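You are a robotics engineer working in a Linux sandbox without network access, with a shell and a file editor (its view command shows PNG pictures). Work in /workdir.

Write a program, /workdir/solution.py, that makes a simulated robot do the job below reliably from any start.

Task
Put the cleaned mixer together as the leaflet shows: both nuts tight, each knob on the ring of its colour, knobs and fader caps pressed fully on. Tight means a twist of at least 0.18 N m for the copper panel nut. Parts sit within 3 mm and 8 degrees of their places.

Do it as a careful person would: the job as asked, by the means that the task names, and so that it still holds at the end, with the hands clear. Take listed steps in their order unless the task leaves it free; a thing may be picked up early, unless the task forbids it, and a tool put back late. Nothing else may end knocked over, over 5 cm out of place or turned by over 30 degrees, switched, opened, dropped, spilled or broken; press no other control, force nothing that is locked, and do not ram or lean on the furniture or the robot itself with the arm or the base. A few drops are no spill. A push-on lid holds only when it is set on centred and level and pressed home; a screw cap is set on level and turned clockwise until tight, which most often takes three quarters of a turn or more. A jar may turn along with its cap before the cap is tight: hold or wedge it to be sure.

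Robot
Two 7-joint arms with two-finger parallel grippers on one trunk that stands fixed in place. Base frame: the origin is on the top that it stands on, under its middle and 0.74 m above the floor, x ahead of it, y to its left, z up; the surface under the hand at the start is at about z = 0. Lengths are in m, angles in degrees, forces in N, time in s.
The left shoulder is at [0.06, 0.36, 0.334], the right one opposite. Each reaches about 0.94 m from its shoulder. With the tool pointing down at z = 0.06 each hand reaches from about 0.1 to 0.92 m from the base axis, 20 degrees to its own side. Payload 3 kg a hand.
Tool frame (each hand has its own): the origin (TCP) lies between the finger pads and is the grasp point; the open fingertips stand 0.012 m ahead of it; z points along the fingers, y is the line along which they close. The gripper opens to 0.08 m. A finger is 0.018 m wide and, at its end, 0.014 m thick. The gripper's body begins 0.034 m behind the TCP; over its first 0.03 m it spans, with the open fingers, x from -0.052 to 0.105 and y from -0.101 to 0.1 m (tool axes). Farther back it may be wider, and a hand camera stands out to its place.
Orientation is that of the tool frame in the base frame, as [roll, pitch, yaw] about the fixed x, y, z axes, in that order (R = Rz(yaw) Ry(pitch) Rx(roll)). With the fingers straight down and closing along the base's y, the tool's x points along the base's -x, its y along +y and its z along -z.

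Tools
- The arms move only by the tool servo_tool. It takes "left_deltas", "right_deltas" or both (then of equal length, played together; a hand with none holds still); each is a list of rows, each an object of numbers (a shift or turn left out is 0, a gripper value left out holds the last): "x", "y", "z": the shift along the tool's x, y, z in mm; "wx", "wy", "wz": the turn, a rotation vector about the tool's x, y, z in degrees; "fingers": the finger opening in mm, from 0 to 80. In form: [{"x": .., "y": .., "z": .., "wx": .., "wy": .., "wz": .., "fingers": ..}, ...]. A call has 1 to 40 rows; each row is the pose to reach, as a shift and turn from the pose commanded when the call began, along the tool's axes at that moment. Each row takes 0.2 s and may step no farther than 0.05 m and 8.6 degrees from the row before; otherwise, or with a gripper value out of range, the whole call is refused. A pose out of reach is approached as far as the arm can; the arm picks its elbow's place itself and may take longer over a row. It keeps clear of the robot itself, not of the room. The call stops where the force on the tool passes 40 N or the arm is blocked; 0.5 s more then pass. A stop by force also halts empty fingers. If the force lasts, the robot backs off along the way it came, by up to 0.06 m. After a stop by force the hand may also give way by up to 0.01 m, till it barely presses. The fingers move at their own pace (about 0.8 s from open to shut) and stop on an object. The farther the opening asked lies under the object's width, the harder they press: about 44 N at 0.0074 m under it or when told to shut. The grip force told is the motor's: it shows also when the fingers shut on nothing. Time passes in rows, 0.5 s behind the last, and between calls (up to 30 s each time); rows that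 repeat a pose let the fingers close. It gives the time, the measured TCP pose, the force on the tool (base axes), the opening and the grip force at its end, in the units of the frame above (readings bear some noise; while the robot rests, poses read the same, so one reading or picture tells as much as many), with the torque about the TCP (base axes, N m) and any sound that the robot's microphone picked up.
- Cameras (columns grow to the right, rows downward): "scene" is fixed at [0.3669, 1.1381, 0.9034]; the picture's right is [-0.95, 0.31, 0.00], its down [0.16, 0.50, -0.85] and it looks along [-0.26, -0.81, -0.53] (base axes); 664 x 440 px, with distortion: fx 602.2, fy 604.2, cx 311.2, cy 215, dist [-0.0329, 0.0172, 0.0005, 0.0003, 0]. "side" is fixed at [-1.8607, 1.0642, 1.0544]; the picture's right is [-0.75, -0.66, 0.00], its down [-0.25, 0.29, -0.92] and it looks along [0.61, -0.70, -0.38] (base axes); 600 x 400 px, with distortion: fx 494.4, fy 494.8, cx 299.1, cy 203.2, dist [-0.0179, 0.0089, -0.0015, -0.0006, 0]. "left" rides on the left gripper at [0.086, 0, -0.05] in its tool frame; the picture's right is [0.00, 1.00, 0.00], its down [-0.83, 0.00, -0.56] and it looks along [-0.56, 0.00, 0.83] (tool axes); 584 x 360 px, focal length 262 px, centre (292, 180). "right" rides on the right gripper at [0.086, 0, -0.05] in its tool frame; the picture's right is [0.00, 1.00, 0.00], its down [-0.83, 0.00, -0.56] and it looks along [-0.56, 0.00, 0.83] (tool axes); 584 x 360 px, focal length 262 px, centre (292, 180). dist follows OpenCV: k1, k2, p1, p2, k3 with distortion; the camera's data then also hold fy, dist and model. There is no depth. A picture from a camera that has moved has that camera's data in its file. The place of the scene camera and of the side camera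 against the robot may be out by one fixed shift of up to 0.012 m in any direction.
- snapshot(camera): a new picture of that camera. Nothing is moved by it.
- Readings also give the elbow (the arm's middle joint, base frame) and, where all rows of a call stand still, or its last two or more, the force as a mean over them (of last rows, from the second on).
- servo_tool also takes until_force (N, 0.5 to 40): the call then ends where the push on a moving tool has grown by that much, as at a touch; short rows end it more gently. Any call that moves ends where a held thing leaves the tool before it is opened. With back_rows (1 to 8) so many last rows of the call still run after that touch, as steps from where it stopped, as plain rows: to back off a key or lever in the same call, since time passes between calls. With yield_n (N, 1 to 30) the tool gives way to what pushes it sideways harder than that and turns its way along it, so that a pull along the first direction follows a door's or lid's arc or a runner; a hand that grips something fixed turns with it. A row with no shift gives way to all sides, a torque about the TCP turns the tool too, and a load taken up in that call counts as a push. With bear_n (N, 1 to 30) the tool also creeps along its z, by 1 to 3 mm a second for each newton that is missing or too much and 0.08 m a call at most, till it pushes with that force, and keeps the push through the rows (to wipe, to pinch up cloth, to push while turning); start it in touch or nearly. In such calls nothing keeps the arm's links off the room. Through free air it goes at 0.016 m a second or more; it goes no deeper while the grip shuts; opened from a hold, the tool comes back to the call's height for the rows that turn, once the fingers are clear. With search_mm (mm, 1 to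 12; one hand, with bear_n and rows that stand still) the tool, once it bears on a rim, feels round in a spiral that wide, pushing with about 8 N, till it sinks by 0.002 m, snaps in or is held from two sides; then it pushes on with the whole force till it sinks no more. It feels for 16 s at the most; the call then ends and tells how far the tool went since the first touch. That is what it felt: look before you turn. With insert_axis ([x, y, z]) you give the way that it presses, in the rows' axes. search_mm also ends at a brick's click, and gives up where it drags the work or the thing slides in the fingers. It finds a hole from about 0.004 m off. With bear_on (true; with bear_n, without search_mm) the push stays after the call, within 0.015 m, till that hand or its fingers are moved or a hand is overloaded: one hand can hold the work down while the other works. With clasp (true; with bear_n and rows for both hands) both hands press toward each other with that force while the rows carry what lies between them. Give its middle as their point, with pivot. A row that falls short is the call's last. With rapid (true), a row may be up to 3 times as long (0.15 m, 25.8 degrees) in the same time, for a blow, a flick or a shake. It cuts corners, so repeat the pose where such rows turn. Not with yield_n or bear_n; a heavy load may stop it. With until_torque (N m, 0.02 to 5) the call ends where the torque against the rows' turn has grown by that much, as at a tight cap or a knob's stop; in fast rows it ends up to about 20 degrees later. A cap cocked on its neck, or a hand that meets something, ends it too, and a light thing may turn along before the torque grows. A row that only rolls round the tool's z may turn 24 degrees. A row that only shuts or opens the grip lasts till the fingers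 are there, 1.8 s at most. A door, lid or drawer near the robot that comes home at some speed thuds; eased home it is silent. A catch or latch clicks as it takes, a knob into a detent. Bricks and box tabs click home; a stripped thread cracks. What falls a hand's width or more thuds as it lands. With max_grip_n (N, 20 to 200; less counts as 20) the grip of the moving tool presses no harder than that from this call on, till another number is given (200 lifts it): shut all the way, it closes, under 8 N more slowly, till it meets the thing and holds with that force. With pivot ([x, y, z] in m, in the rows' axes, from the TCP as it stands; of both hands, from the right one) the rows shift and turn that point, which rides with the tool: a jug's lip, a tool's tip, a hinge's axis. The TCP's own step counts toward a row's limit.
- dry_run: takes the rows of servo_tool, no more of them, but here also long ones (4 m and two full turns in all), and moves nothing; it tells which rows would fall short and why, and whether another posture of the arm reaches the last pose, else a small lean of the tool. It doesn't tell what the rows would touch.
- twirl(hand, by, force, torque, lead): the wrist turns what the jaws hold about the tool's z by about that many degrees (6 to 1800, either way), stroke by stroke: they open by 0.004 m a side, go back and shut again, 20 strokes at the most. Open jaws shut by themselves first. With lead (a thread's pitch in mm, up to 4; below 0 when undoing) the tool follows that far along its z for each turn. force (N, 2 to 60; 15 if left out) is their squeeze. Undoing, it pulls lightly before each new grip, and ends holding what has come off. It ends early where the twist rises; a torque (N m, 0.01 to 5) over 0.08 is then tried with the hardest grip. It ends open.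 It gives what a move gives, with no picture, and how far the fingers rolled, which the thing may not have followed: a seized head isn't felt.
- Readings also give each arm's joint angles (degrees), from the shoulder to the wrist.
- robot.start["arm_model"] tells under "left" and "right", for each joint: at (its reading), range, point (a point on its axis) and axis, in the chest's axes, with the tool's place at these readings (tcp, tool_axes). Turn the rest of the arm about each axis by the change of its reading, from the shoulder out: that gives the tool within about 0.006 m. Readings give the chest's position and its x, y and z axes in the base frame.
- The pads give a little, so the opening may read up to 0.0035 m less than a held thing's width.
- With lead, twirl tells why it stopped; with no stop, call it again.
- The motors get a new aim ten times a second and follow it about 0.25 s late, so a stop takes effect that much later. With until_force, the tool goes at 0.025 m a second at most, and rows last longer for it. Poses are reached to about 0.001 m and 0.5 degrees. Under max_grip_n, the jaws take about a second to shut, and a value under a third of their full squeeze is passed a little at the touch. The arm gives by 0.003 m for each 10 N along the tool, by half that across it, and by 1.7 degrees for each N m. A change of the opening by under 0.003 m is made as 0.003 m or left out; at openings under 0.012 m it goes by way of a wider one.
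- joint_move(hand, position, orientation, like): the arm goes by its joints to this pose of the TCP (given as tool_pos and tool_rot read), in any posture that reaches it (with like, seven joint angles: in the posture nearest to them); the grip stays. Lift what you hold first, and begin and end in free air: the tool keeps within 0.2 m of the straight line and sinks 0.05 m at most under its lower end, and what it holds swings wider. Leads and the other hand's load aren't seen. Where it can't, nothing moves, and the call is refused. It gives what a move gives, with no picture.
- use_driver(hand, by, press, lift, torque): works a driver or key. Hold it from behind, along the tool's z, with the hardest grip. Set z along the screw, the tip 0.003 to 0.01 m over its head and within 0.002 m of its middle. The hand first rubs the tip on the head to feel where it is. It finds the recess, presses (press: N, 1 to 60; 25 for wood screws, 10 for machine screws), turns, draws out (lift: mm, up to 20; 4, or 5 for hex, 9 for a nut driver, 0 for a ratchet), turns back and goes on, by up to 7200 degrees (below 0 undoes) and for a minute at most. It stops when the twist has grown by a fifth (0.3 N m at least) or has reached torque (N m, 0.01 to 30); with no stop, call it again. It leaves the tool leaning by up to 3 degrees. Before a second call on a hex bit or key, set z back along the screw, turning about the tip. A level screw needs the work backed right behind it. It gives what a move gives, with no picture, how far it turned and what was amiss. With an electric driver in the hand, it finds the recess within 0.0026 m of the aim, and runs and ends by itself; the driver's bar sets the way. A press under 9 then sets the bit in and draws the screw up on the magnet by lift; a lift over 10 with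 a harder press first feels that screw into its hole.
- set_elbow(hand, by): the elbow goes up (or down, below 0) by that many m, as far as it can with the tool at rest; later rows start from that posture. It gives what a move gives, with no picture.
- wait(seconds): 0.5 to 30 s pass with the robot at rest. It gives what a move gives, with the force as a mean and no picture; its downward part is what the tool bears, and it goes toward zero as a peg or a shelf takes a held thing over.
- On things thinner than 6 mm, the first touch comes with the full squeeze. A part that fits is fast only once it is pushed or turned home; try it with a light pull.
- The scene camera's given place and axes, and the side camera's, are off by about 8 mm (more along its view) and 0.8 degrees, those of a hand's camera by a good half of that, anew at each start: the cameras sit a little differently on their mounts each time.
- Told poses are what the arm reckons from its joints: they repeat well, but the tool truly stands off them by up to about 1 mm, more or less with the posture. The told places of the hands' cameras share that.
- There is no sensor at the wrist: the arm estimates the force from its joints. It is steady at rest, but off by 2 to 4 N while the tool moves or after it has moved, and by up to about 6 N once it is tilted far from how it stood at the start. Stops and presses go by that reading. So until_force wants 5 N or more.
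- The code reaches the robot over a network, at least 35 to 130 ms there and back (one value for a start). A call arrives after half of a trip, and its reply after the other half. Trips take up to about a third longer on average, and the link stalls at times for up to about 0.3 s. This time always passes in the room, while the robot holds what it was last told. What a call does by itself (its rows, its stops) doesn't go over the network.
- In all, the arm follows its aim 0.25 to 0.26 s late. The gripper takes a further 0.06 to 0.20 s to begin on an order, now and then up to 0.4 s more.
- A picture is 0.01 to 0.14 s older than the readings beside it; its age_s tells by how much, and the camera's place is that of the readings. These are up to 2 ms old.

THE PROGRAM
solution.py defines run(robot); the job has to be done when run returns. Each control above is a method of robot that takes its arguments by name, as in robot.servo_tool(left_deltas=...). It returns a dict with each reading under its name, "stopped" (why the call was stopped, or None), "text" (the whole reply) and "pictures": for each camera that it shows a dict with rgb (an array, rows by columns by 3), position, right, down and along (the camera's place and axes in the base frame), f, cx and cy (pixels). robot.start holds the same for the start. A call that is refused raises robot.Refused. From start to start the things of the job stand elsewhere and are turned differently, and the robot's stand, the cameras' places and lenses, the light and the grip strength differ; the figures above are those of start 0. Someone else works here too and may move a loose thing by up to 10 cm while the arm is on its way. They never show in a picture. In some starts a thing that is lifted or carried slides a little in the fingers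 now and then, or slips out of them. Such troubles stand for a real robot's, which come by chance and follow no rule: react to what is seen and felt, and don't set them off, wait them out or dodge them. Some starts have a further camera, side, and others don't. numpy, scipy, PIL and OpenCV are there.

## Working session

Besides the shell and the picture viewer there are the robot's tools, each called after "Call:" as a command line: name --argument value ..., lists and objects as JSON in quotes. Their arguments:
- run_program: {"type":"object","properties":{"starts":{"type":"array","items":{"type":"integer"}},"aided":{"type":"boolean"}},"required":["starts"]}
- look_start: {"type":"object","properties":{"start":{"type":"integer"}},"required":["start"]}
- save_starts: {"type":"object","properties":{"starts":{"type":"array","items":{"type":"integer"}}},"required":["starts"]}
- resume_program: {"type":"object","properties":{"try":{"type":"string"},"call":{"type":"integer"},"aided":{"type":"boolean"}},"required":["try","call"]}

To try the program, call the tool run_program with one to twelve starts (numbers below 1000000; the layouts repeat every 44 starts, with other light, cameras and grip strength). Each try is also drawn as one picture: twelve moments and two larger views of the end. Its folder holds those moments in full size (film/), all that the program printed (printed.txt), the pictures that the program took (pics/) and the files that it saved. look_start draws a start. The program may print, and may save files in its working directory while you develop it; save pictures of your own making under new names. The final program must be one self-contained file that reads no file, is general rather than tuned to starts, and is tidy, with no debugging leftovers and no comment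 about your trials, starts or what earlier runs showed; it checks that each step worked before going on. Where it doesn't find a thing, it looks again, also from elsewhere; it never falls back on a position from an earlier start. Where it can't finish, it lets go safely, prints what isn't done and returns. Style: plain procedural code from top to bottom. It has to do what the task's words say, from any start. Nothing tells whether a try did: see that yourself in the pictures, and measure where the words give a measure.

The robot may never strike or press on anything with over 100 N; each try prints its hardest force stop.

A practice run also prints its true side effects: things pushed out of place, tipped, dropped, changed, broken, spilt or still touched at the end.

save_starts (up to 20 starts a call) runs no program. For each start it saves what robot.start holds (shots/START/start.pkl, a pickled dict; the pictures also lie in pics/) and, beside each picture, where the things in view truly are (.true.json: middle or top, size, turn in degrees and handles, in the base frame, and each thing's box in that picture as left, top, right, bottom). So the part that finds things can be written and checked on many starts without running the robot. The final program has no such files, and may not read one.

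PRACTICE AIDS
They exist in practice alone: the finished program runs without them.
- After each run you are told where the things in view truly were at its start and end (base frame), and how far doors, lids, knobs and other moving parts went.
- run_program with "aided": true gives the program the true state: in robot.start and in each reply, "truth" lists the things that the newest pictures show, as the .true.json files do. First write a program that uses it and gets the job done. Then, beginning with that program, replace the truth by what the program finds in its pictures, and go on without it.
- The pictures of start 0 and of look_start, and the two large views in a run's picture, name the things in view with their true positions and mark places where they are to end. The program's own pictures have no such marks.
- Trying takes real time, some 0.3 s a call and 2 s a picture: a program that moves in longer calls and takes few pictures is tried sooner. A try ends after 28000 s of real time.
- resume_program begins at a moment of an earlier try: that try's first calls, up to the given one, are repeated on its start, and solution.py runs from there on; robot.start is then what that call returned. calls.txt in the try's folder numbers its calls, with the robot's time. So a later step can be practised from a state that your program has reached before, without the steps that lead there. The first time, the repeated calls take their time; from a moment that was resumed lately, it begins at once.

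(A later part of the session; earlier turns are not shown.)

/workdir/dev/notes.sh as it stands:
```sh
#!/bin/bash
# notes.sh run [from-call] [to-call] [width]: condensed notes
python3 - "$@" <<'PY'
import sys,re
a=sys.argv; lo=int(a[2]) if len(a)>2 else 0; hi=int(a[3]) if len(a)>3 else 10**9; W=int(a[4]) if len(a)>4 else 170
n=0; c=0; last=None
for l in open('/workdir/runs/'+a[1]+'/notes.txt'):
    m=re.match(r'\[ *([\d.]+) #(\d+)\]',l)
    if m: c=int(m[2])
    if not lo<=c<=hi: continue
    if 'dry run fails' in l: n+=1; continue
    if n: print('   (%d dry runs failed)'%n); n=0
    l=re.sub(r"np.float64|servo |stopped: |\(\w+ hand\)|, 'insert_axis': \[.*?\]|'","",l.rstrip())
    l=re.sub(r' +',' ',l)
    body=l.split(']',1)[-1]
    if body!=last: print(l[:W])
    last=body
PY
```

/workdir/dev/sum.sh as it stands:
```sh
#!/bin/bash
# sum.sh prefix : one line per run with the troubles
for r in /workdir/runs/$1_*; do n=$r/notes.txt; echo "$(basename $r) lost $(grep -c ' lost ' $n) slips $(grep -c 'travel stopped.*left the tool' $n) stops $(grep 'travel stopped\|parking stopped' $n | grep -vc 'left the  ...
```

Call:
run_program --starts '[20,21,22,23,24,25,26,27,28,29]' --aided true

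```text
start 20: the program ran to its end; ended at 983 s after 466 calls; force stops 0; side effects: none; picture: runs/028_start20/film.png
truly, at the start (base frame, m): channel card middle [0.42, -0.17, 0.031], turned -90.0 degrees; channel card middle [0.452, -0.28, 0.031], turned 89.0 degrees; channel card middle [0.395, -0.388, 0.031], turned -123.0 degrees; mixer panel middle [0.41, 0.26, 0.04], turned -90.0 degrees; copper panel nut middle [0.248, 0.163, 0.019], turned 27.0 degrees; copper panel nut middle [0.226, 0.092, 0.019], turned 12.0 degrees; blue knob middle [0.243, -0.145, 0.021], turned 114.0 degrees; white knob middle [0.215, 0.03, 0.021], turned 173.0 degrees; fader cap middle [0.292, -0.101, 0.02], turned -16.0 degrees; blue knob middle [0.285, -0.199, 0.021], turned 109.0 degrees; white knob middle [0.272, 0.233, 0.021], turned 176.0 degrees; fader cap middle [0.246, -0.183, 0.02], turned -24.0 degrees; blue knob middle [0.182, -0.004, 0.008], turned 88.0 degrees; mixer leaflet middle [0.645, 0.014, 0.133], turned -90.0 degrees; mixer case middle [0.415, 0.0, 0.037], turned -90.0 degrees; brown job board middle [0.365, 0.0, 0.012], turned -90.0 degrees
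truly, at the end (base frame, m): channel card middle [0.416, 0.054, 0.049], turned -91.0 degrees; channel card middle [0.415, -0.001, 0.049], turned -91.0 degrees; channel card middle [0.414, -0.055, 0.049], turned -91.0 degrees; mixer panel middle [0.415, 0.0, 0.068], turned -90.0 degrees; copper panel nut middle [0.482, 0.09, 0.062], turned 5.0 degrees; copper panel nut middle [0.48, -0.092, 0.062], turned -40.0 degrees; blue knob middle [0.452, -0.056, 0.065], turned -157.0 degrees; white knob middle [0.418, -0.001, 0.065], turned 143.0 degrees; fader cap middle [0.374, -0.055, 0.064], turned -90.0 degrees; blue knob middle [0.453, -0.001, 0.065], turned 124.0 degrees; white knob middle [0.417, -0.055, 0.065], turned 84.0 degrees; fader cap middle [0.375, 0.0, 0.064], turned 90.0 degrees; blue knob middle [0.454, 0.054, 0.065], turned 113.0 degrees; white knob middle [0.419, 0.054, 0.065], turned -18.0 degrees; fader cap middle [0.376, 0.055, 0.064], turned -90.0 degrees; work shorts middle [0.228, -0.82, 0.003], its own corners (two of the hem, then the upper outer ends) [[-0.01, -0.503, 0.006], [-0.01, -1.137, 0.006], [0.47, -1.018, 0.007], [0.469, -0.625, 0.011]], the middle of its top edge [0.47, -0.82, 0.002], 100% lying open
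The mixer is put together.

start 21: the program ran to its end; ended at 1053 s after 488 calls; force stops 0; side effects: none; picture: runs/028_start21/film.png
truly, at the start (base frame, m): channel card middle [0.42, -0.17, 0.031], turned -90.0 degrees; channel card middle [0.42, -0.245, 0.031], turned 90.0 degrees; channel card middle [0.478, -0.392, 0.031], turned -176.0 degrees; mixer panel middle [0.41, 0.26, 0.04], turned -90.0 degrees; copper panel nut middle [0.226, 0.118, 0.019], turned 162.0 degrees; copper panel nut middle [0.248, 0.063, 0.019], turned 86.0 degrees; white knob middle [0.225, 0.213, 0.021], turned -179.0 degrees; fader cap middle [0.297, 0.116, 0.02], turned 129.0 degrees; blue knob middle [0.3, -0.084, 0.021], turned -104.0 degrees; white knob middle [0.212, -0.032, 0.021], turned -173.0 degrees; blue knob middle [0.277, 0.308, 0.021], turned -128.0 degrees; mixer leaflet middle [0.644, -0.014, 0.133], turned -91.0 degrees; mixer case middle [0.415, 0.0, 0.037], turned -90.0 degrees
truly, at the end (base frame, m): channel card middle [0.417, 0.055, 0.049], turned -90.0 degrees; channel card middle [0.416, 0.0, 0.049], turned -90.0 degrees; channel card middle [0.416, -0.055, 0.049], turned -91.0 degrees; mixer panel middle [0.416, 0.0, 0.068], turned -91.0 degrees; copper panel nut middle [0.483, 0.09, 0.062], turned 177.0 degrees; copper panel nut middle [0.482, -0.092, 0.062], turned 59.0 degrees; blue knob middle [0.455, 0.054, 0.065], turned 124.0 degrees; white knob middle [0.42, 0.055, 0.065], turned 93.0 degrees; fader cap middle [0.376, -0.055, 0.064], turned 89.0 degrees; blue knob middle [0.454, -0.056, 0.065], turned -89.0 degrees; white knob middle [0.419, 0.0, 0.065], turned -157.0 degrees; fader cap middle [0.377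, 0.055, 0.064], turned 90.0 degrees; blue knob middle [0.454, -0.001, 0.065], turned -159.0 degrees; white knob middle [0.419, -0.055, 0.065], turned -168.0 degrees; fader cap middle [0.376, 0.0, 0.064], turned -91.0 degrees; work shorts middle [0.228, -0.82, 0.003], its own corners (two of the hem, then the upper outer ends) [[-0.01, -0.503, 0.006], [-0.01, -1.137, 0.006], [0.47, -1.018, 0.007], [0.469, -0.625, 0.011]], the middle of its top edge [0.47, -0.82, 0.002], 100% lying open
The mixer is put together.

start 22: the program ran to its end; ended at 968 s after 486 calls; force stops 0; side effects: none; picture: runs/028_start22/film.png
truly, at the start (base frame, m): channel card middle [0.42, -0.17, 0.031], turned -90.0 degrees; channel card middle [0.42, -0.245, 0.031], turned 90.0 degrees; channel card middle [0.429, -0.382, 0.031], turned 165.0 degrees; mixer panel middle [0.41, 0.26, 0.04], turned -90.0 degrees; copper panel nut middle [0.27, 0.259, 0.019], turned -50.0 degrees; copper panel nut middle [0.225, 0.078, 0.019], turned 66.0 degrees; blue knob middle [0.189, 0.139, 0.008], turned -92.0 degrees; white knob middle [0.168, -0.041, 0.009], turned -86.0 degrees; fader cap middle [0.214, -0.007, 0.02], turned 7.0 degrees; blue knob middle [0.261, 0.002, 0.021], turned -58.0 degrees; white knob middle [0.179, -0.134, 0.009], turned -92.0 degrees; fader cap middle [0.196, 0.012, 0.007], turned 83.0 degrees; blue knob middle [0.279, 0.082, 0.021], turned -67.0 degrees; white knob middle [0.225, -0.162, 0.021], turned -155.0 degrees; fader cap middle [0.242, -0.332, 0.02], turned 19.0 degrees; mixer leaflet middle [0.637, 0.016, 0.133], turned -90.0 degrees
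truly, at the end (base frame, m): channel card middle [0.415, 0.055, 0.049], turned -90.0 degrees; channel card middle [0.416, 0.0, 0.049], turned -91.0 degrees; channel card middle [0.415, -0.055, 0.049], turned -90.0 degrees; mixer panel middle [0.416, 0.0, 0.068], turned -90.0 degrees; copper panel nut middle [0.482, 0.091, 0.061], turned -54.0 degrees; copper panel nut middle [0.481, -0.091, 0.062], turned 9.0 degrees; blue knob middle [0.453, 0.055, 0.065], turned -69.0 degrees; white knob middle [0.418, -0.055, 0.065], turned -116.0 degrees; fader cap middle [0.375, 0.055, 0.064], turned -90.0 degrees; blue knob middle [0.453, -0.055, 0.065], turned -60.0 degrees; white knob middle [0.418, 0.055, 0.065], turned -63.0 degrees; fader cap middle [0.376, 0.0, 0.064], turned 91.0 degrees; blue knob middle [0.454, -0.001, 0.065], turned -98.0 degrees; white knob middle [0.419, 0.0, 0.065], turned -66.0 degrees; fader cap middle [0.375, -0.055, 0.064], turned 90.0 degrees; door lever middle [0.664, 0.761, 0.281], turned to -0.0 degrees (shut 0.0, open 40.0)
truly, parts that move: door lever turns from 0 (shut) to 40 (open) degrees: -0 at the start, -0 to -0 on the way, -0 at the end
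The mixer is put together.

start 23: the program ran to its end; ended at 988 s after 525 calls; force stops 0; side effects: none; picture: runs/028_start23/film.png
truly, at the start (base frame, m): channel card middle [0.37, -0.17, 0.031], turned -90.0 degrees; channel card middle [0.257, -0.249, 0.031], turned 80.0 degrees; channel card middle [0.444, -0.27, 0.031], turned -55.0 degrees; mixer panel middle [0.36, 0.26, 0.04], turned -90.0 degrees; copper panel nut middle [0.193, 0.127, 0.019], turned 96.0 degrees; copper panel nut middle [0.145, 0.28, 0.012], turned 89.0 degrees; blue knob middle [0.14, 0.1, 0.008], turned 102.0 degrees; white knob middle [0.172, 0.027, 0.021], turned 30.0 degrees; fader cap middle [0.123, -0.178, 0.008], turned 25.0 degrees; blue knob middle [0.238, 0.111, 0.021], turned -46.0 degrees; white knob middle [0.149, -0.236, 0.009], turned -25.0 degrees; fader cap middle [0.166, -0.184, 0.02], turned -154.0 degrees; blue knob middle [0.141, 0.14, 0.009], turned 63.0 degrees; white knob middle [0.217, -0.083, 0.021], turned 6.0 degrees; fader cap middle [0.128, -0.096, 0.008], turned -149.0 degrees; mixer leaflet middle [0.593, 0.097, 0.133], turned -88.0 degrees
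truly, at the end (base frame, m): channel card middle [0.365, 0.056, 0.049], turned -90.0 degrees; channel card middle [0.365, -0.054, 0.049], turned -90.0 degrees; channel card middle [0.365, 0.0, 0.049], turned -90.0 degrees; mixer panel middle [0.365, 0.001, 0.068], turned -90.0 degrees; copper panel nut middle [0.43, -0.091, 0.062], turned 26.0 degrees; copper panel nut middle [0.145, 0.28, 0.012], turned 89.0 degrees; blue knob middle [0.14, 0.1, 0.008], turned 102.0 degrees; white knob middle [0.172, 0.027, 0.021], turned 30.0 degrees; fader cap middle [0.123, -0.178, 0.008], turned 25.0 degrees; blue knob middle [0.238, 0.111, 0.021], turned -46.0 degrees; white knob middle [0.149, -0.236, 0.009], turned -25.0 degrees; fader cap middle [0.166, -0.184, 0.02], turned -154.0 degrees; blue knob middle [0.141, 0.14, 0.009], turned 63.0 degrees; white knob middle [0.217, -0.083, 0.021], turned 6.0 degrees; fader cap middle [0.128, -0.096, 0.008], turned -149.0 degrees; door lever middle [0.614, 0.761, 0.281], turned to -0.0 degrees (shut 0.0, open 40.0)
truly, parts that move: door lever turns from 0 (shut) to 40 (open) degrees: -0 at the start, -0 to -0 on the way, -0 at the end
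Not done: the nut at (66, 91) mm is not on; the blue knob at (38, -55) mm is not on; the blue knob at (38, 0) mm is not on; the blue knob at (38, 55) mm is not on; the white knob at (3, -55) mm is not on; the white knob at (3, 0) mm is not on; the white knob at (3, 55) mm is not on; the fader cap at (-40, -55) mm is not on; the fader cap at (-40, 0) mm is not on; the fader cap at (-40, 55) mm is not on

start 24: the program ran to its end; ended at 995 s after 464 calls; force stops 0; side effects: none; picture: runs/028_start24/film.png
truly, at the start (base frame, m): channel card middle [0.42, -0.27, 0.031], turned -90.0 degrees; channel card middle [0.373, -0.338, 0.031], turned 86.0 degrees; channel card middle [0.409, -0.451, 0.031], turned 151.0 degrees; mixer panel middle [0.41, 0.16, 0.04], turned -90.0 degrees; copper panel nut middle [0.285, 0.043, 0.019], turned -144.0 degrees; copper panel nut middle [0.26, 0.25, 0.019], turned 92.0 degrees; blue knob middle [0.177, -0.139, 0.009], turned 107.0 degrees; white knob middle [0.27, 0.196, 0.021], turned -36.0 degrees; fader cap middle [0.232, -0.468, 0.02], turned -57.0 degrees; blue knob middle [0.24, 0.025, 0.021], turned -16.0 degrees; white knob middle [0.173, -0.19, 0.009], turned 101.0 degrees; fader cap middle [0.191, -0.279, 0.007], turned 65.0 degrees; blue knob middle [0.169, 0.115, 0.009], turned -103.0 degrees; white knob middle [0.242, -0.19, 0.021], turned -95.0 degrees; fader cap middle [0.24, -0.381, 0.02], turned -29.0 degrees; mixer leaflet middle [0.635, -0.081, 0.133], turned -90.0 degrees
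truly, at the end (base frame, m): channel card middle [0.416, -0.044, 0.049], turned -90.0 degrees; channel card middle [0.416, -0.1, 0.049], turned -91.0 degrees; channel card middle [0.416, -0.154, 0.049], turned -90.0 degrees; mixer panel middle [0.416, -0.099, 0.068], turned -90.0 degrees; copper panel nut middle [0.481, -0.191, 0.062], turned 153.0 degrees; copper panel nut middle [0.482, -0.009, 0.062], turned 59.0 degrees; blue knob middle [0.454, -0.044, 0.065], turned -154.0 degrees; white knob middle [0.419, -0.154, 0.065], turned -119.0 degrees; fader cap middle [0.376, -0.154, 0.064], turned 89.0 degrees; blue knob middle [0.454, -0.154, 0.065], turned -19.0 degrees; white knob middle [0.419, -0.044, 0.065], turned -164.0 degrees; fader cap middle [0.376, -0.044, 0.064], turned -91.0 degrees; blue knob middle [0.454, -0.1, 0.065], turned -157.0 degrees; white knob middle [0.419, -0.1, 0.065], turned -6.0 degrees; fader cap middle [0.376, -0.099, 0.064], turned 89.0 degrees; door lever middle [0.664, 0.662, 0.281], turned to -0.0 degrees (shut 0.0, open 40.0)
truly, parts that move: door lever turns from 0 (shut) to 40 (open) degrees: -0 at the start, -0 to -0 on the way, -0 at the end
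The mixer is put together.

start 25: the program ran to its end; ended at 186 s after 109 calls; force stops 0; side effects: none; picture: runs/028_start25/film.png
truly, at the start (base frame, m): channel card middle [0.42, -0.17, 0.031], turned -90.0 degrees; channel card middle [0.42, -0.245, 0.031], turned 90.0 degrees; channel card middle [0.425, -0.393, 0.031], turned 155.0 degrees; mixer panel middle [0.41, 0.26, 0.04], turned -90.0 degrees; copper panel nut middle [0.198, 0.205, 0.01], turned 168.0 degrees; copper panel nut middle [0.177, 0.132, 0.007], turned -89.0 degrees; blue knob middle [0.177, 0.046, 0.009], turned 45.0 degrees; white knob middle [0.214, -0.035, 0.021], turned 142.0 degrees; fader cap middle [0.186, 0.092, 0.011], turned 89.0 degrees; blue knob middle [0.258, 0.279, 0.021], turned -168.0 degrees; white knob middle [0.252, 0.352, 0.021], turned -77.0 degrees; fader cap middle [0.283, -0.368, 0.02], turned 111.0 degrees; blue knob middle [0.247, -0.254, 0.021], turned 173.0 degrees; white knob middle [0.189, -0.167, 0.009], turned -35.0 degrees; fader cap middle [0.198, -0.303, 0.008], turned 149.0 degrees; mixer leaflet middle [0.645, 0.014, 0.133], turned -90.0 degrees
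truly, at the end (base frame, m): channel card middle [0.362, -0.138, 0.031], turned -88.0 degrees; channel card middle [0.415, 0.056, 0.049], turned -90.0 degrees; channel card middle [0.416, 0.0, 0.049], turned -90.0 degrees; mixer panel middle [0.41, 0.26, 0.04], turned -90.0 degrees; copper panel nut middle [0.198, 0.205, 0.01], turned 168.0 degrees; copper panel nut middle [0.177, 0.132, 0.007], turned -89.0 degrees; fader cap middle [0.283, -0.368, 0.02], turned 111.0 degrees; work shorts middle [0.228, -0.82, 0.003], its own corners (two of the hem, then the upper outer ends) [[-0.01, -0.503, 0.006], [-0.009, -1.137, 0.006], [0.47, -1.018, 0.007], [0.469, -0.625, 0.011]], the middle of its top edge [0.47, -0.82, 0.002], 100% lying open
Not done: not all cards are in, so the panel, nuts, knobs and caps are off

start 26: the program ran to its end; ended at 878 s after 431 calls; force stops 0; side effects: none; picture: runs/028_start26/film.png
truly, at the start (base frame, m): channel card middle [0.398, -0.202, 0.031], turned -104.0 degrees; channel card middle [0.429, -0.387, 0.031], turned -94.0 degrees; channel card middle [0.42, -0.32, 0.031], turned -90.0 degrees; mixer panel middle [0.41, 0.26, 0.04], turned -90.0 degrees; copper panel nut middle [0.241, 0.129, 0.019], turned 15.0 degrees; copper panel nut middle [0.223, 0.319, 0.019], turned 51.0 degrees; blue knob middle [0.23, -0.116, 0.021], turned -62.0 degrees; white knob middle [0.268, 0.217, 0.021], turned 89.0 degrees; fader cap middle [0.273, 0.039, 0.02], turned 56.0 degrees; blue knob middle [0.245, -0.071, 0.021], turned 121.0 degrees; white knob middle [0.276, 0.294, 0.021], turned 108.0 degrees; fader cap middle [0.194, -0.209, 0.011], turned 84.0 degrees; blue knob middle [0.302, 0.233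, 0.021], turned 175.0 degrees; white knob middle [0.308, -0.08, 0.021], turned 100.0 degrees; fader cap middle [0.166, -0.106, 0.008], turned -96.0 degrees; mixer leaflet middle [0.646, 0.046, 0.133], turned -90.0 degrees
truly, at the end (base frame, m): channel card middle [0.417, 0.054, 0.049], turned -91.0 degrees; channel card middle [0.415, -0.056, 0.049], turned -91.0 degrees; channel card middle [0.415, -0.001, 0.049], turned -91.0 degrees; mixer panel middle [0.416, -0.001, 0.068], turned -91.0 degrees; copper panel nut middle [0.481, -0.092, 0.062], turned -34.0 degrees; copper panel nut middle [0.483, 0.09, 0.062], turned -81.0 degrees; blue knob middle [0.453, -0.001, 0.065], turned 25.0 degrees; white knob middle [0.418, -0.001, 0.065], turned 60.0 degrees; fader cap middle [0.375, -0.055, 0.064], turned -91.0 degrees; blue knob middle [0.453, -0.056, 0.065], turned 119.0 degrees; white knob middle [0.42, 0.054, 0.065], turned 78.0 degrees; fader cap middle [0.377, 0.054, 0.064], turned -91.0 degrees; blue knob middle [0.455, 0.054, 0.065], turned 100.0 degrees; white knob middle [0.418, -0.056, 0.065], turned 101.0 degrees; fader cap middle [0.375, 0.0, 0.064], turned -91.0 degrees; work shorts middle [0.228, -0.82, 0.003], its own corners (two of the hem, then the upper outer ends) [[-0.01, -0.503, 0.006], [-0.01, -1.137, 0.006], [0.47, -1.018, 0.007], [0.469, -0.625, 0.011]], the middle of its top edge [0.47, -0.82, 0.002], 100% lying open
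The mixer is put together.

start 27: the program ran to its end; ended at 954 s after 464 calls; force stops 0; side effects: none; picture: runs/028_start27/film.png
truly, at the start (base frame, m): channel card middle [0.42, -0.17, 0.031], turned -90.0 degrees; channel card middle [0.385, -0.267, 0.031], turned 113.0 degrees; channel card middle [0.356, -0.394, 0.031], turned 108.0 degrees; mixer panel middle [0.41, 0.26, 0.04], turned -90.0 degrees; copper panel nut middle [0.259, 0.316, 0.019], turned -33.0 degrees; copper panel nut middle [0.289, -0.042, 0.019], turned 58.0 degrees; blue knob middle [0.175, 0.085, 0.009], turned 120.0 degrees; white knob middle [0.237, 0.089, 0.021], turned 57.0 degrees; fader cap middle [0.231, -0.121, 0.02], turned -116.0 degrees; blue knob middle [0.197, 0.232, 0.009], turned 42.0 degrees; white knob middle [0.229, -0.261, 0.021], turned -155.0 degrees; fader cap middle [0.176, -0.155, 0.008], turned 29.0 degrees; blue knob middle [0.185, -0.24, 0.009], turned -97.0 degrees; white knob middle [0.183, 0.011, 0.008], turned 87.0 degrees; fader cap middle [0.224, -0.153, 0.02], turned 91.0 degrees; mixer leaflet middle [0.636, 0.048, 0.133], turned -90.0 degrees
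truly, at the end (base frame, m): channel card middle [0.416, 0.055, 0.049], turned -90.0 degrees; channel card middle [0.416, 0.0, 0.049], turned -90.0 degrees; channel card middle [0.416, -0.055, 0.049], turned -90.0 degrees; mixer panel middle [0.416, 0.001, 0.068], turned -90.0 degrees; copper panel nut middle [0.482, 0.091, 0.062], turned -35.0 degrees; copper panel nut middle [0.481, -0.091, 0.062], turned 53.0 degrees; blue knob middle [0.454, -0.055, 0.065], turned 89.0 degrees; white knob middle [0.419, -0.055, 0.065], turned -29.0 degrees; fader cap middle [0.376, -0.054, 0.064], turned -90.0 degrees; blue knob middle [0.454, 0.0, 0.065], turned 40.0 degrees; white knob middle [0.419, 0.0, 0.065], turned -34.0 degrees; fader cap middle [0.376, 0.055, 0.064], turned 90.0 degrees; blue knob middle [0.454, 0.055, 0.065], turned 53.0 degrees; white knob middle [0.419, 0.055, 0.065], turned 157.0 degrees; fader cap middle [0.376, 0.0, 0.064], turned -90.0 degrees; work shorts middle [0.228, -0.82, 0.003], its own corners (two of the hem, then the upper outer ends) [[-0.01, -0.503, 0.006], [-0.01, -1.137, 0.006], [0.47, -1.018, 0.007], [0.469, -0.625, 0.011]], the middle of its top edge [0.47, -0.82, 0.002], 100% lying open
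The mixer is put together.

start 28: the program ran to its end; ended at 906 s after 483 calls; force stops 0; side effects: none; picture: runs/028_start28/film.png
truly, at the start (base frame, m): channel card middle [0.42, -0.17, 0.031], turned -90.0 degrees; channel card middle [0.42, -0.245, 0.031], turned 90.0 degrees; channel card middle [0.414, -0.392, 0.031], turned -147.0 degrees; mixer panel middle [0.41, 0.26, 0.04], turned -90.0 degrees; copper panel nut middle [0.27, 0.278, 0.019], turned -5.0 degrees; copper panel nut middle [0.197, 0.127, 0.007], turned 176.0 degrees; blue knob middle [0.23, 0.025, 0.021], turned 96.0 degrees; white knob middle [0.29, 0.056, 0.021], turned -119.0 degrees; fader cap middle [0.274, -0.376, 0.02], turned 112.0 degrees; blue knob middle [0.231, -0.009, 0.021], turned -30.0 degrees; white knob middle [0.18, -0.062, 0.009], turned -20.0 degrees; fader cap middle [0.306, -0.218, 0.02], turned 98.0 degrees; blue knob middle [0.217, -0.294, 0.021], turned -98.0 degrees; white knob middle [0.221, -0.227, 0.021], turned 121.0 degrees; fader cap middle [0.27, -0.175, 0.02], turned -175.0 degrees; mixer leaflet middle [0.639, 0.017, 0.133], turned -89.0 degrees
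truly, at the end (base frame, m): channel card middle [0.417, 0.054, 0.049], turned -90.0 degrees; channel card middle [0.416, -0.001, 0.049], turned -91.0 degrees; channel card middle [0.415, -0.056, 0.049], turned -91.0 degrees; mixer panel middle [0.416, 0.0, 0.068], turned -91.0 degrees; copper panel nut middle [0.483, 0.09, 0.062], turned -21.0 degrees; copper panel nut middle [0.481, -0.092, 0.062], turned -154.0 degrees; blue knob middle [0.454, -0.001, 0.065], turned 65.0 degrees; white knob middle [0.418, -0.056, 0.065], turned -110.0 degrees; fader cap middle [0.377, 0.055, 0.064], turned 89.0 degrees; blue knob middle [0.453, -0.056, 0.065], turned -71.0 degrees; white knob middle [0.419, -0.001, 0.065], turned 17.0 degrees; fader cap middle [0.375, -0.055, 0.064], turned 89.0 degrees; blue knob middle [0.455, 0.054, 0.065], turned 27.0 degrees; white knob middle [0.42, 0.054, 0.065], turned 115.0 degrees; fader cap middle [0.376, 0.0, 0.064], turned -90.0 degrees; work shorts middle [0.228, -0.82, 0.003], its own corners (two of the hem, then the upper outer ends) [[-0.01, -0.503, 0.006], [-0.01, -1.137, 0.006], [0.47, -1.018, 0.007], [0.469, -0.625, 0.011]], the middle of its top edge [0.47, -0.82, 0.002], 100% lying open
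The mixer is put together.

start 29: the program ran to its end; ended at 914 s after 436 calls; force stops 0; side effects: none; picture: runs/028_start29/film.png
truly, at the start (base frame, m): channel card middle [0.42, -0.17, 0.031], turned -90.0 degrees; channel card middle [0.42, -0.245, 0.031], turned 90.0 degrees; channel card middle [0.452, -0.34, 0.031], turned 59.0 degrees; mixer panel middle [0.41, 0.26, 0.04], turned -90.0 degrees; copper panel nut middle [0.268, 0.317, 0.019], turned 118.0 degrees; copper panel nut middle [0.26, 0.033, 0.019], turned -138.0 degrees; blue knob middle [0.172, -0.219, 0.009], turned 152.0 degrees; white knob middle [0.168, 0.159, 0.009], turned -35.0 degrees; fader cap middle [0.245, -0.307, 0.02], turned 83.0 degrees; blue knob middle [0.189, 0.287, 0.009], turned -31.0 degrees; white knob middle [0.278, 0.194, 0.021], turned -8.0 degrees; fader cap middle [0.19, -0.072, 0.008], turned -82.0 degrees; blue knob middle [0.281, -0.078, 0.021], turned 28.0 degrees; white knob middle [0.187, -0.006, 0.009], turned -29.0 degrees; fader cap middle [0.265, -0.037, 0.02], turned -115.0 degrees; mixer leaflet middle [0.633, 0.003, 0.133], turned -90.0 degrees
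truly, at the end (base frame, m): channel card middle [0.416, 0.055, 0.049], turned -91.0 degrees; channel card middle [0.415, 0.0, 0.049], turned -90.0 degrees; channel card middle [0.416, -0.054, 0.049], turned -90.0 degrees; mixer panel middle [0.416, 0.0, 0.068], turned -91.0 degrees; copper panel nut middle [0.482, 0.091, 0.062], turned 113.0 degrees; copper panel nut middle [0.481, -0.091, 0.062], turned -168.0 degrees; blue knob middle [0.453, -0.001, 0.065], turned -112.0 degrees; white knob middle [0.418, 0.0, 0.065], turned -77.0 degrees; fader cap middle [0.376, 0.056, 0.064], turned -90.0 degrees; blue knob middle [0.454, 0.054, 0.065], turned 160.0 degrees; white knob middle [0.419, -0.054, 0.065], turned -23.0 degrees; fader cap middle [0.375, 0.0, 0.064], turned 90.0 degrees; blue knob middle [0.454, -0.055, 0.065], turned 15.0 degrees; white knob middle [0.419, 0.055, 0.065], turned -38.0 degrees; fader cap middle [0.376, -0.054, 0.064], turned -91.0 degrees; door lever middle [0.664, 0.762, 0.281], turned to -0.0 degrees (shut 0.0, open 40.0)
truly, parts that move: door lever turns from 0 (shut) to 40 (open) degrees: -0 at the start, -0 to -0 on the way, -0 at the end
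The mixer is put together.
```

```bash
cd /workdir; dev/sum.sh 028 | cut -c1-150; grep -h "leant\|blocked" runs/026_*/notes.txt runs/028_*/notes.txt | cut -c1-250; dev/notes.sh 028_start25 84 200 170 | cut -c1-150 | head -20
```

```text
028_start20 lost 0 slips 0 stops 0 nograsp 0 setdown 3 dry 12 jm 6 probes 0 tip 0 limit 0 leant 0 tight 6,6, END [] []
028_start21 lost 0 slips 0 stops 0 nograsp 0 setdown 4 dry 0 jm 14 probes 0 tip 0 limit 0 leant 0 tight 6,6, END [] []
028_start22 lost 0 slips 0 stops 0 nograsp 0 setdown 3 dry 8 jm 6 probes 0 tip 0 limit 0 leant 0 tight 6,6, END [] []
028_start23 lost 19 slips 0 stops 11 nograsp 12 setdown 0 dry 110 jm 25 probes 0 tip 0 limit 0 leant 0 tight 6, END ['the nut at (66, 91) mm is not on
028_start24 lost 0 slips 0 stops 0 nograsp 0 setdown 3 dry 0 jm 9 probes 0 tip 0 limit 0 leant 0 tight 6,6, END [] []
028_start25 lost 0 slips 0 stops 0 nograsp 10 setdown 0 dry 0 jm 1 probes 0 tip 0 limit 0 leant 0 tight  END ['not all cards are in, so the panel, nut
028_start26 lost 0 slips 0 stops 0 nograsp 0 setdown 2 dry 0 jm 6 probes 0 tip 0 limit 0 leant 0 tight 6,6, END [] []
028_start27 lost 0 slips 0 stops 0 nograsp 0 setdown 2 dry 12 jm 10 probes 0 tip 0 limit 0 leant 0 tight 6,6, END [] []
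028_start28 lost 0 slips 0 stops 0 nograsp 0 setdown 0 dry 0 jm 3 probes 0 tip 0 limit 0 leant 0 tight 6,6, END [] []
028_start29 lost 0 slips 0 stops 0 nograsp 0 setdown 1 dry 2 jm 10 probes 0 tip 0 limit 0 leant 0 tight 6,6, END [] []
[ 406.3 #202]   servo ['right'] 5 {} stopped: row 1 (right hand): the arm was blocked (arm near the robot's body) pos [176.  -24.6  77. ] F [-0.9, -1.1, 1.2] M [0.32, -0.05, -0.09] w 0.0347 0.0
[ 407.3 #203]   servo ['right'] 15 {'until_force': 7} stopped: row 3 (right hand): the arm was blocked (arm near the robot's body) pos [176.7 -24.6  73.3] F [-1.7, -1.6, 0.3] M [0.26, -0.15, -0.13] w 0.0347 0.2
[ 408.1 #204]   servo ['right'] 15 {'until_force': 7} stopped: row 2 (right hand): the arm was blocked (arm near the robot's body) pos [176.7 -24.7  73.3] F [-1.7, -0.4, 1.7] M [0.13, -0.04, -0.15] w 0.0347 0.0
[ 741.5 #355]   servo ['right'] 14 {'until_force': 7} stopped: row 7 (right hand): the arm was blocked (arm near the robot's body) pos [181.6 131.1  53.3] F [-0.3, 0.2, 1.6] M [-0.1, 0.3, -0.1] w 0.0311 0.0
[ 742.2 #356]   servo ['right'] 9 {'until_force': 7} stopped: row 1 (right hand): the arm was blocked (arm near the robot's body) pos [181.7 131.1  53.2] F [-0.5, -0.2, 1.5] M [-0.09, 0.3, -0.02] w 0.0311 0.0
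[ 143.9 #85] inspect card (425.1 -392.6 14.2 | yaw -114.8 tilt 0.2) TRUE-est [-0.1 -0.4 -0.7] tilt 0/0 dyaw -0
[ 143.9 #86] grasp card right (424 -395 29.2 yaw 65 pitch 0) straight cost 9 open 30
[ 149.9 #89] gripped 14.1 for 14.0 34.6 off [ 0.24 0.12 -0.62]
[ 151.7 #91] in hand [-0.26 0.17 0.06 -0.01 -0.01 -0.01] 1.0 TRUE-est [-0.3 -0.2 -0.1] tilt 0/0 dyaw -0
[ 157.2 #94] in hand [-0.49 -0.01 0.24 0.43 0.12 -0.31] 0.65 TRUE-est [ 0.8 0.1 -1.1] tilt 0/0 dyaw 1
[ 160.2 #97] in hand [ 0.37 -0.19 -0.45 -0.24 -0.02 0.2 ] 0.83 TRUE-est [ 0.5 0.3 -0.4] tilt 0/0 dyaw -0
[ 168.5 #101] [right] 21 {until_force: 7} row 20 : touch pos [418.4 0.4 46.8] F [0.1, 1.6, 0.8] M [-0.33, 0.15, 0.11] w 0.0141 34.6
[ 168.5 #101] down to 0.5
[ 177.9 #106] seated? card (416.0 0.3 32.7 | yaw -0.2 tilt 0.4) seat (414.8 -0.0 31.7 | yaw -0.1 tilt 0.0) 0.96 worst 2.1 TRUE-est [-0.1 -0.3 -1.2] ti
[ 177.9 #106] no grasp for card (361.7 -138.6 14.5 | yaw 1.6 tilt 0.9)
[ 177.9 #106] no grasp for card (607.0 -190.8 43.0 | yaw -4.8 tilt 14.6)
[ 177.9 #106] no grasp for card (361.7 -138.6 14.5 | yaw 1.6 tilt 0.9)
[ 177.9 #106] no grasp for card (607.0 -190.8 43.0 | yaw -4.8 tilt 14.6)
[ 177.9 #106] no grasp for card (361.7 -138.6 14.5 | yaw 1.6 tilt 0.9)
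[ 177.9 #106] no grasp for card (607.0 -190.8 43.0 | yaw -4.8 tilt 14.6)
[ 177.9 #106] no grasp for card (361.7 -138.6 14.5 | yaw 1.6 tilt 0.9)
[ 177.9 #106] no grasp for card (607.0 -190.8 43.0 | yaw -4.8 tilt 14.6)
[ 186.0 #109] joint_move {hand: right, position: [0.36, -0.62, 0.28]} None pos [ 359.7 -619.9 280. ] F [0.9, 0.8, 1.2] M [-0.16, 0.2, 0.07] w 0.0795 q
[ 186.0 #109] END [not all cards are in, so the panel, nuts, knobs and caps are off] []
```

```bash
cd /workdir; grep "travel stopped\|parking stopped" -B1 runs/026_start{11,18,19,2}/notes.txt runs/028_*/notes.txt | grep -v "left the tool\|^--" | grep "text:\|stopped" | sed 's/runs.//; s/.notes.txt//; s/hand out of reach, approached as far as the arm can//' | cut -c1-200 | head -40
```

```text
026_start11-[ 556.2 #301]    text: right : row 11 (row 11: the arm would meet the robot's body; short by 0.023 m and 7.0 degrees)
026_start11:[ 556.2 #301] travel stopped right out of reach (215.1 -67.6 109.3 | yaw -49.6 tilt 139.4) goal (188.9 28.1 78.7 | yaw -15.0 tilt 132.0)
026_start18-[ 527.7 #256]    text: right : row 7 (row 7: the arm is stretched; short by 0.005 m and 4.0 degrees)
026_start18:[ 527.7 #256] travel stopped right out of reach (472.2 -1058.0 122.7 | yaw -115.7 tilt 170.0) goal (494.5 -1067.7 201.8 | yaw 165.0 tilt 148.0)
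026_start18-[ 530.2 #259]    text: right : row 2 (row 2: the arm is stretched; short by 0.008 m and 7.0 degrees)
026_start18:[ 530.2 #259] travel stopped right out of reach (468.2 -1056.5 160.0 | yaw -122.7 tilt 169.2) goal (451.0 -1060.9 205.1 | yaw -165.0 tilt 162.0)
026_start18-[ 533.5 #262]    text: right : row 1 (row 1: the arm is stretched; short by 0.004 m and 7.0 degrees)
026_start18:[ 533.5 #262] travel stopped right out of reach (467.3 -1055.6 190.0 | yaw -122.6 tilt 169.2) goal (494.5 -1067.7 201.8 | yaw 165.0 tilt 148.0)
026_start18-[ 535.8 #265]    text: right : row 1 (row 1: the arm is stretched; short by 0.004 m and 7.0 degrees)
026_start18:[ 535.8 #265] travel stopped right out of reach (465.9 -1054.1 219.2 | yaw -122.6 tilt 169.2) goal (451.0 -1060.9 205.1 | yaw -165.0 tilt 162.0)
026_start19-[ 730.5 #347]    text: right : row 11 (row 11: the arm would meet the robot's body; short by 0.016 m and 1.0 degrees)
026_start19:[ 730.5 #347] travel stopped right out of reach (215.3 -14.8 116.9 | yaw 177.9 tilt 157.2) goal (181.0 131.7 76.8 | yaw -177.3 tilt 152.0)
026_start2-[ 912.8 #436]    text: right : row 15 (row 15: the arm would meet the robot's body; short by 0.022 m and 0.0 degrees)
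026_start2:[ 912.8 #436] travel stopped right out of reach (232.9 -328.7 205.4 | yaw -164.7 tilt 161.8) goal (211.0 -332.3 205.1 | yaw -165.0 tilt 162.0)
028_start23-[ 486.9 #240]    text: right : row 6 (row 6: joint 1 at its end (1 is at the shoulder); short by 0.003 m and 1.0 degrees)
028_start23:[ 486.9 #240] travel stopped right out of reach (470.8 -783.8 167.6 | yaw 175.9 tilt 144.7) goal (477.3 -787.4 201.8 | yaw 165.0 tilt 148.0)
028_start23-[ 545.3 #336]    text: right : row 8 (row 8: the arm is stretched; short by 0.014 m and 7.0 degrees)
028_start23:[ 545.3 #336] travel stopped right out of reach (250.9 -1112.3 174.8 | yaw 157.6 tilt 159.9) goal (258.3 -1114.7 201.8 | yaw 165.0 tilt 148.0)
028_start23-[ 563.2 #344]    text: right : row 8 (row 8: the arm is stretched; short by 0.005 m and 4.0 degrees)
028_start23:[ 563.2 #344] travel stopped right out of reach (473.1 -1009.3 130.3 | yaw -119.7 tilt 166.8) goal (494.3 -1017.1 201.8 | yaw 165.0 tilt 148.0)
028_start23-[ 572.7 #349]    text: right : row 1 (row 1: the arm is stretched; short by 0.013 m and 1.0 degrees)
028_start23:[ 572.7 #349] travel stopped right out of reach (453.4 -1032.9 204.5 | yaw -166.9 tilt 161.6) goal (494.5 -1382.0 201.8 | yaw 165.0 tilt 148.0)
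028_start23-[ 574.8 #352]    text: right : row 1 (row 1: the arm is stretched; short by 0.035 m and 0.0 degrees)
028_start23:[ 574.8 #352] travel stopped right out of reach (451.7 -1030.6 226.6 | yaw -167.0 tilt 161.5) goal (451.0 -1375.2 205.1 | yaw -165.0 tilt 162.0)
028_start23-[ 597.2 #362]    text: left : row 14 (row 14: the arm would meet the robot's body; short by 0.02 m and 0.0 degrees)
028_start23:[ 597.2 #362] travel stopped left out of reach (228.9 267.2 205.6 | yaw -165.0 tilt 162.1) goal (211.0 277.5 205.1 | yaw -165.0 tilt 162.0)
028_start23-[ 663.3 #388]    text: left : row 14 (row 14: the arm would meet the robot's body; short by 0.02 m and 0.0 degrees)
028_start23:[ 663.3 #388] travel stopped left out of reach (228.4 269.5 205.3 | yaw -165.1 tilt 161.7) goal (211.0 278.7 205.1 | yaw -165.0 tilt 162.0)
028_start23-[ 727.1 #414]    text: left : row 14 (row 14: the arm would meet the robot's body; short by 0.021 m and 0.0 degrees)
028_start23:[ 727.1 #414] travel stopped left out of reach (229.4 269.0 205.0 | yaw -165.1 tilt 162.0) goal (211.0 278.9 205.1 | yaw -165.0 tilt 162.0)
028_start23-[ 789.6 #440]    text: left : row 14 (row 14: the arm would meet the robot's body; short by 0.021 m and 0.0 degrees)
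028_start23:[ 789.6 #440] travel stopped left out of reach (229.8 268.9 204.8 | yaw -165.0 tilt 162.2) goal (211.0 278.8 205.1 | yaw -165.0 tilt 162.0)
028_start23-[ 875.8 #479]    text: left : row 14 (row 14: the arm would meet the robot's body; short by 0.021 m and 0.0 degrees)
028_start23:[ 875.8 #479] travel stopped left out of reach (229.4 268.2 205.3 | yaw -165.1 tilt 162.2) goal (211.0 278.5 205.1 | yaw -165.0 tilt 162.0)
028_start23-[ 941.4 #506]    text: left : row 14 (row 14: the arm would meet the robot's body; short by 0.02 m and 0.0 degrees)
028_start23:[ 941.4 #506] travel stopped left out of reach (228.3 269.1 205.6 | yaw -165.0 tilt 161.8) goal (211.0 278.8 205.1 | yaw -165.0 tilt 162.0)
```

```bash
cd /workdir && wc -l src/*.py && cat src/10_geo.py src/20_motion.py
```

```text
   82 src/10_geo.py
  120 src/20_motion.py
  188 src/30_vision.py
  139 src/40_models.py
  105 src/45_scene.py
  234 src/50_parts.py
  164 src/60_travel.py
  228 src/70_find.py
  190 src/80_handle.py
  157 src/85_large.py
  209 src/90_small.py
   77 src/99_run.py
 1893 total
import cv2
import numpy as np
from scipy.optimize import least_squares
from scipy.spatial.transform import Rotation

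MM = 0.001
HANDS = ('left', 'right')
OTHER = {'left': 'right', 'right': 'left'}
SIDE = {'left': 1, 'right': -1}
UP = np.array([0.0, 0.0, 1.0])


# ------------------------------------------------------------------ poses

def pose(xyz=(0, 0, 0), rot=None):
    T = np.eye(4)
    T[:3, 3] = xyz
    if rot is not None:
        T[:3, :3] = rot
    return T


def turn(axes, degrees):
    return Rotation.from_euler(axes, degrees, degrees=True).as_matrix()


def spin(vector):
    return Rotation.from_rotvec(vector).as_matrix()


def nudge(six):
    return pose(six[:3], spin(six[3:6]))


def six_of(T):
    return np.r_[T[:3, 3], Rotation.from_matrix(T[:3, :3]).as_rotvec()]


def inv(T):
    return pose(-T[:3, :3].T @ T[:3, 3], T[:3, :3].T)


def apply(T, points):
    return np.asarray(points) @ T[:3, :3].T + T[:3, 3]


def raised(T, height):
    return pose((0, 0, height)) @ T


def norm(v):
    return np.linalg.norm(v, axis=-1)


def unit(v):
    return np.asarray(v) / np.maximum(norm(v), 1e-12)[..., None]


def wrap(degrees, period=360):
    return (degrees + period / 2) % period - period / 2


def yaw_of(T):
    return np.degrees(np.arctan2(T[1, 0], T[0, 0]))


def tilt_of(T):
    return np.degrees(np.arccos(np.clip(T[2, 2], -1, 1)))


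def gap(A, B):
    """Distance and angle (degrees) between two poses."""
    d = six_of(inv(A) @ B)
    return norm(d[:3]), np.degrees(norm(d[3:]))


def swing(a, b):
    """Rotation vector of the shortest turn from direction a to direction b."""
    axis = np.cross(a, b)
    return unit(axis) * np.arctan2(norm(axis), np.dot(a, b))


# ------------------------------------------------------------------ arms

DOWN = np.diag([-1.0, 1.0, -1.0])
NOW = {}        # newest readings
HEARD = []      # sounds so far


def tool(hand):
    return pose(NOW[hand + '_tool_pos'], turn('xyz', NOW[hand + '_tool_rot']))


def opening(hand):
    return NOW[hand + '_gripper_width']


def downward(xyz, yaw, pitch=0):
    """Tool pose with the fingers down; a positive pitch raises the camera's side."""
    return pose(xyz, turn('z', yaw) @ turn('y', pitch) @ DOWN)


def from_shoulder(hand, xyz):
    return np.array([xyz[0] - 0.06, xyz[1] - 0.36 * SIDE[hand]])


def bearing(hand, xyz):
    x, y = from_shoulder(hand, xyz)
    return np.degrees(np.arctan2(y, x))


def lean_and_roll(T):
    lean = swing(-UP, T[:3, 2])
    return lean, yaw_of(spin(-lean) @ T[:3, :3] @ DOWN)


def wrist_at(hand, T):
    """About where the last joint stands with the tool at T."""
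    return wrap(SIDE[hand] * (lean_and_roll(T)[1] - bearing(hand, T[:3, 3])) + 45) - 45


def path(hand, start, goals, step):
    """Poses from the start through the goals, rolling the way that the wrist's range allows."""
    poses = []
    for goal in goals:
        (lean0, roll0), (lean1, _) = lean_and_roll(start), lean_and_roll(goal)
        roll = SIDE[hand] * (wrist_at(hand, goal) - wrist_at(hand, start))
        roll += bearing(hand, goal[:3, 3]) - bearing(hand, start[:3, 3])
        shift = goal[:3, 3] - start[:3, 3]
        angle = np.hypot(roll, np.degrees(norm(lean1 - lean0)))
        count = int(np.ceil(max(norm(shift) / step, angle / min(7.5, 400 * step), 1) - 0.02))
        for s in np.arange(1, count + 1) / count:
            rot = spin(lean0 + s * (lean1 - lean0)) @ turn('z', roll0 + s * roll) @ DOWN
            poses.append(pose(start[:3, 3] + s * shift, rot))
        start = goal
    return poses


def rows_for(hand, poses, **extra):
    rows, vector = [], np.zeros(3)
    for T in poses:
        d = six_of(inv(tool(hand)) @ T)
        vector = min((d[3:], d[3:] - 2 * np.pi * unit(d[3:])), key=lambda v: norm(v - vector))
        rows.append(dict(zip(('x', 'y', 'z', 'wx', 'wy', 'wz'), np.r_[d[:3] / MM, np.degrees(vector)].tolist()), **extra))
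    return rows


def servo(robot, rows, **options):
    reply = robot.servo_tool(**{hand + '_deltas': r for hand, r in rows.items()}, **options)
    NOW.update(reply)
    HEARD.extend(line for line in reply['text'].splitlines() if line.startswith('heard'))
    trace(rows, options, reply)
    return reply


def move(robot, goals, step=0.04, fingers=None, **options):
    """Takes each hand through its goals; returns why it stopped short, or None."""
    paths = {hand: path(hand, tool(hand), g if isinstance(g, list) else [g], step) for hand, g in goals.items()}
    length = max(len(p) for p in paths.values()) + 1
    paths = {hand: p + p[-1:] * (length - len(p)) for hand, p in paths.items()}
    extra = {} if fingers is None else {'fingers': float(fingers / MM)}
    chunk = int(np.ceil(length / np.ceil(length / (22 if step > 0.01 else 40))))
    for first in range(0, length, chunk):
        parts = {hand: p[first:first + chunk] for hand, p in paths.items()}
        reply = servo(robot, {hand: rows_for(hand, p, **extra) for hand, p in parts.items()}, **options)
        if reply['stopped']:
            return reply['stopped']
        if 'out of reach' in reply['text'] and any(np.greater(gap(tool(hand), p[-1]), (2 * MM, 1.5)).any()
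                                                   for hand, p in parts.items()):
            return 'out of reach'
    return None


def settle(robot, hand, T):
    """Moves to T, and makes up for what is left over."""
    stop = move(robot, {hand: T}, 0.02)
    if not stop and np.greater(gap(tool(hand), T), (0.35 * MM, 0.25)).any():
        stop = move(robot, {hand: T})
    return stop


def grip(robot, hand, width, **options):
    servo(robot, {hand: [{'fingers': float(width / MM)}] * 2}, **options)


def rise(robot, hand, height):
    return move(robot, {hand: raised(tool(hand), height)}, 0.02)


def lower(robot, hand, T, step, beyond=0.0):
    """Lowers the tool to T, and beyond, till it touches something; gives how high above T it ended."""
    for _ in range(3):
        before = tool(hand)[2, 3]
        stop = move(robot, {hand: raised(T, -beyond)}, step, until_force=7)
        height = tool(hand)[2, 3] - T[2, 3]
        if not stop or 'its limit' in stop or height < 2.5 * MM or before - tool(hand)[2, 3] < 1.5 * MM:
            break
    return height


def holding(hand):
    return opening(hand) > 4 * MM and NOW[hand + '_gripper_force'] > 8
```

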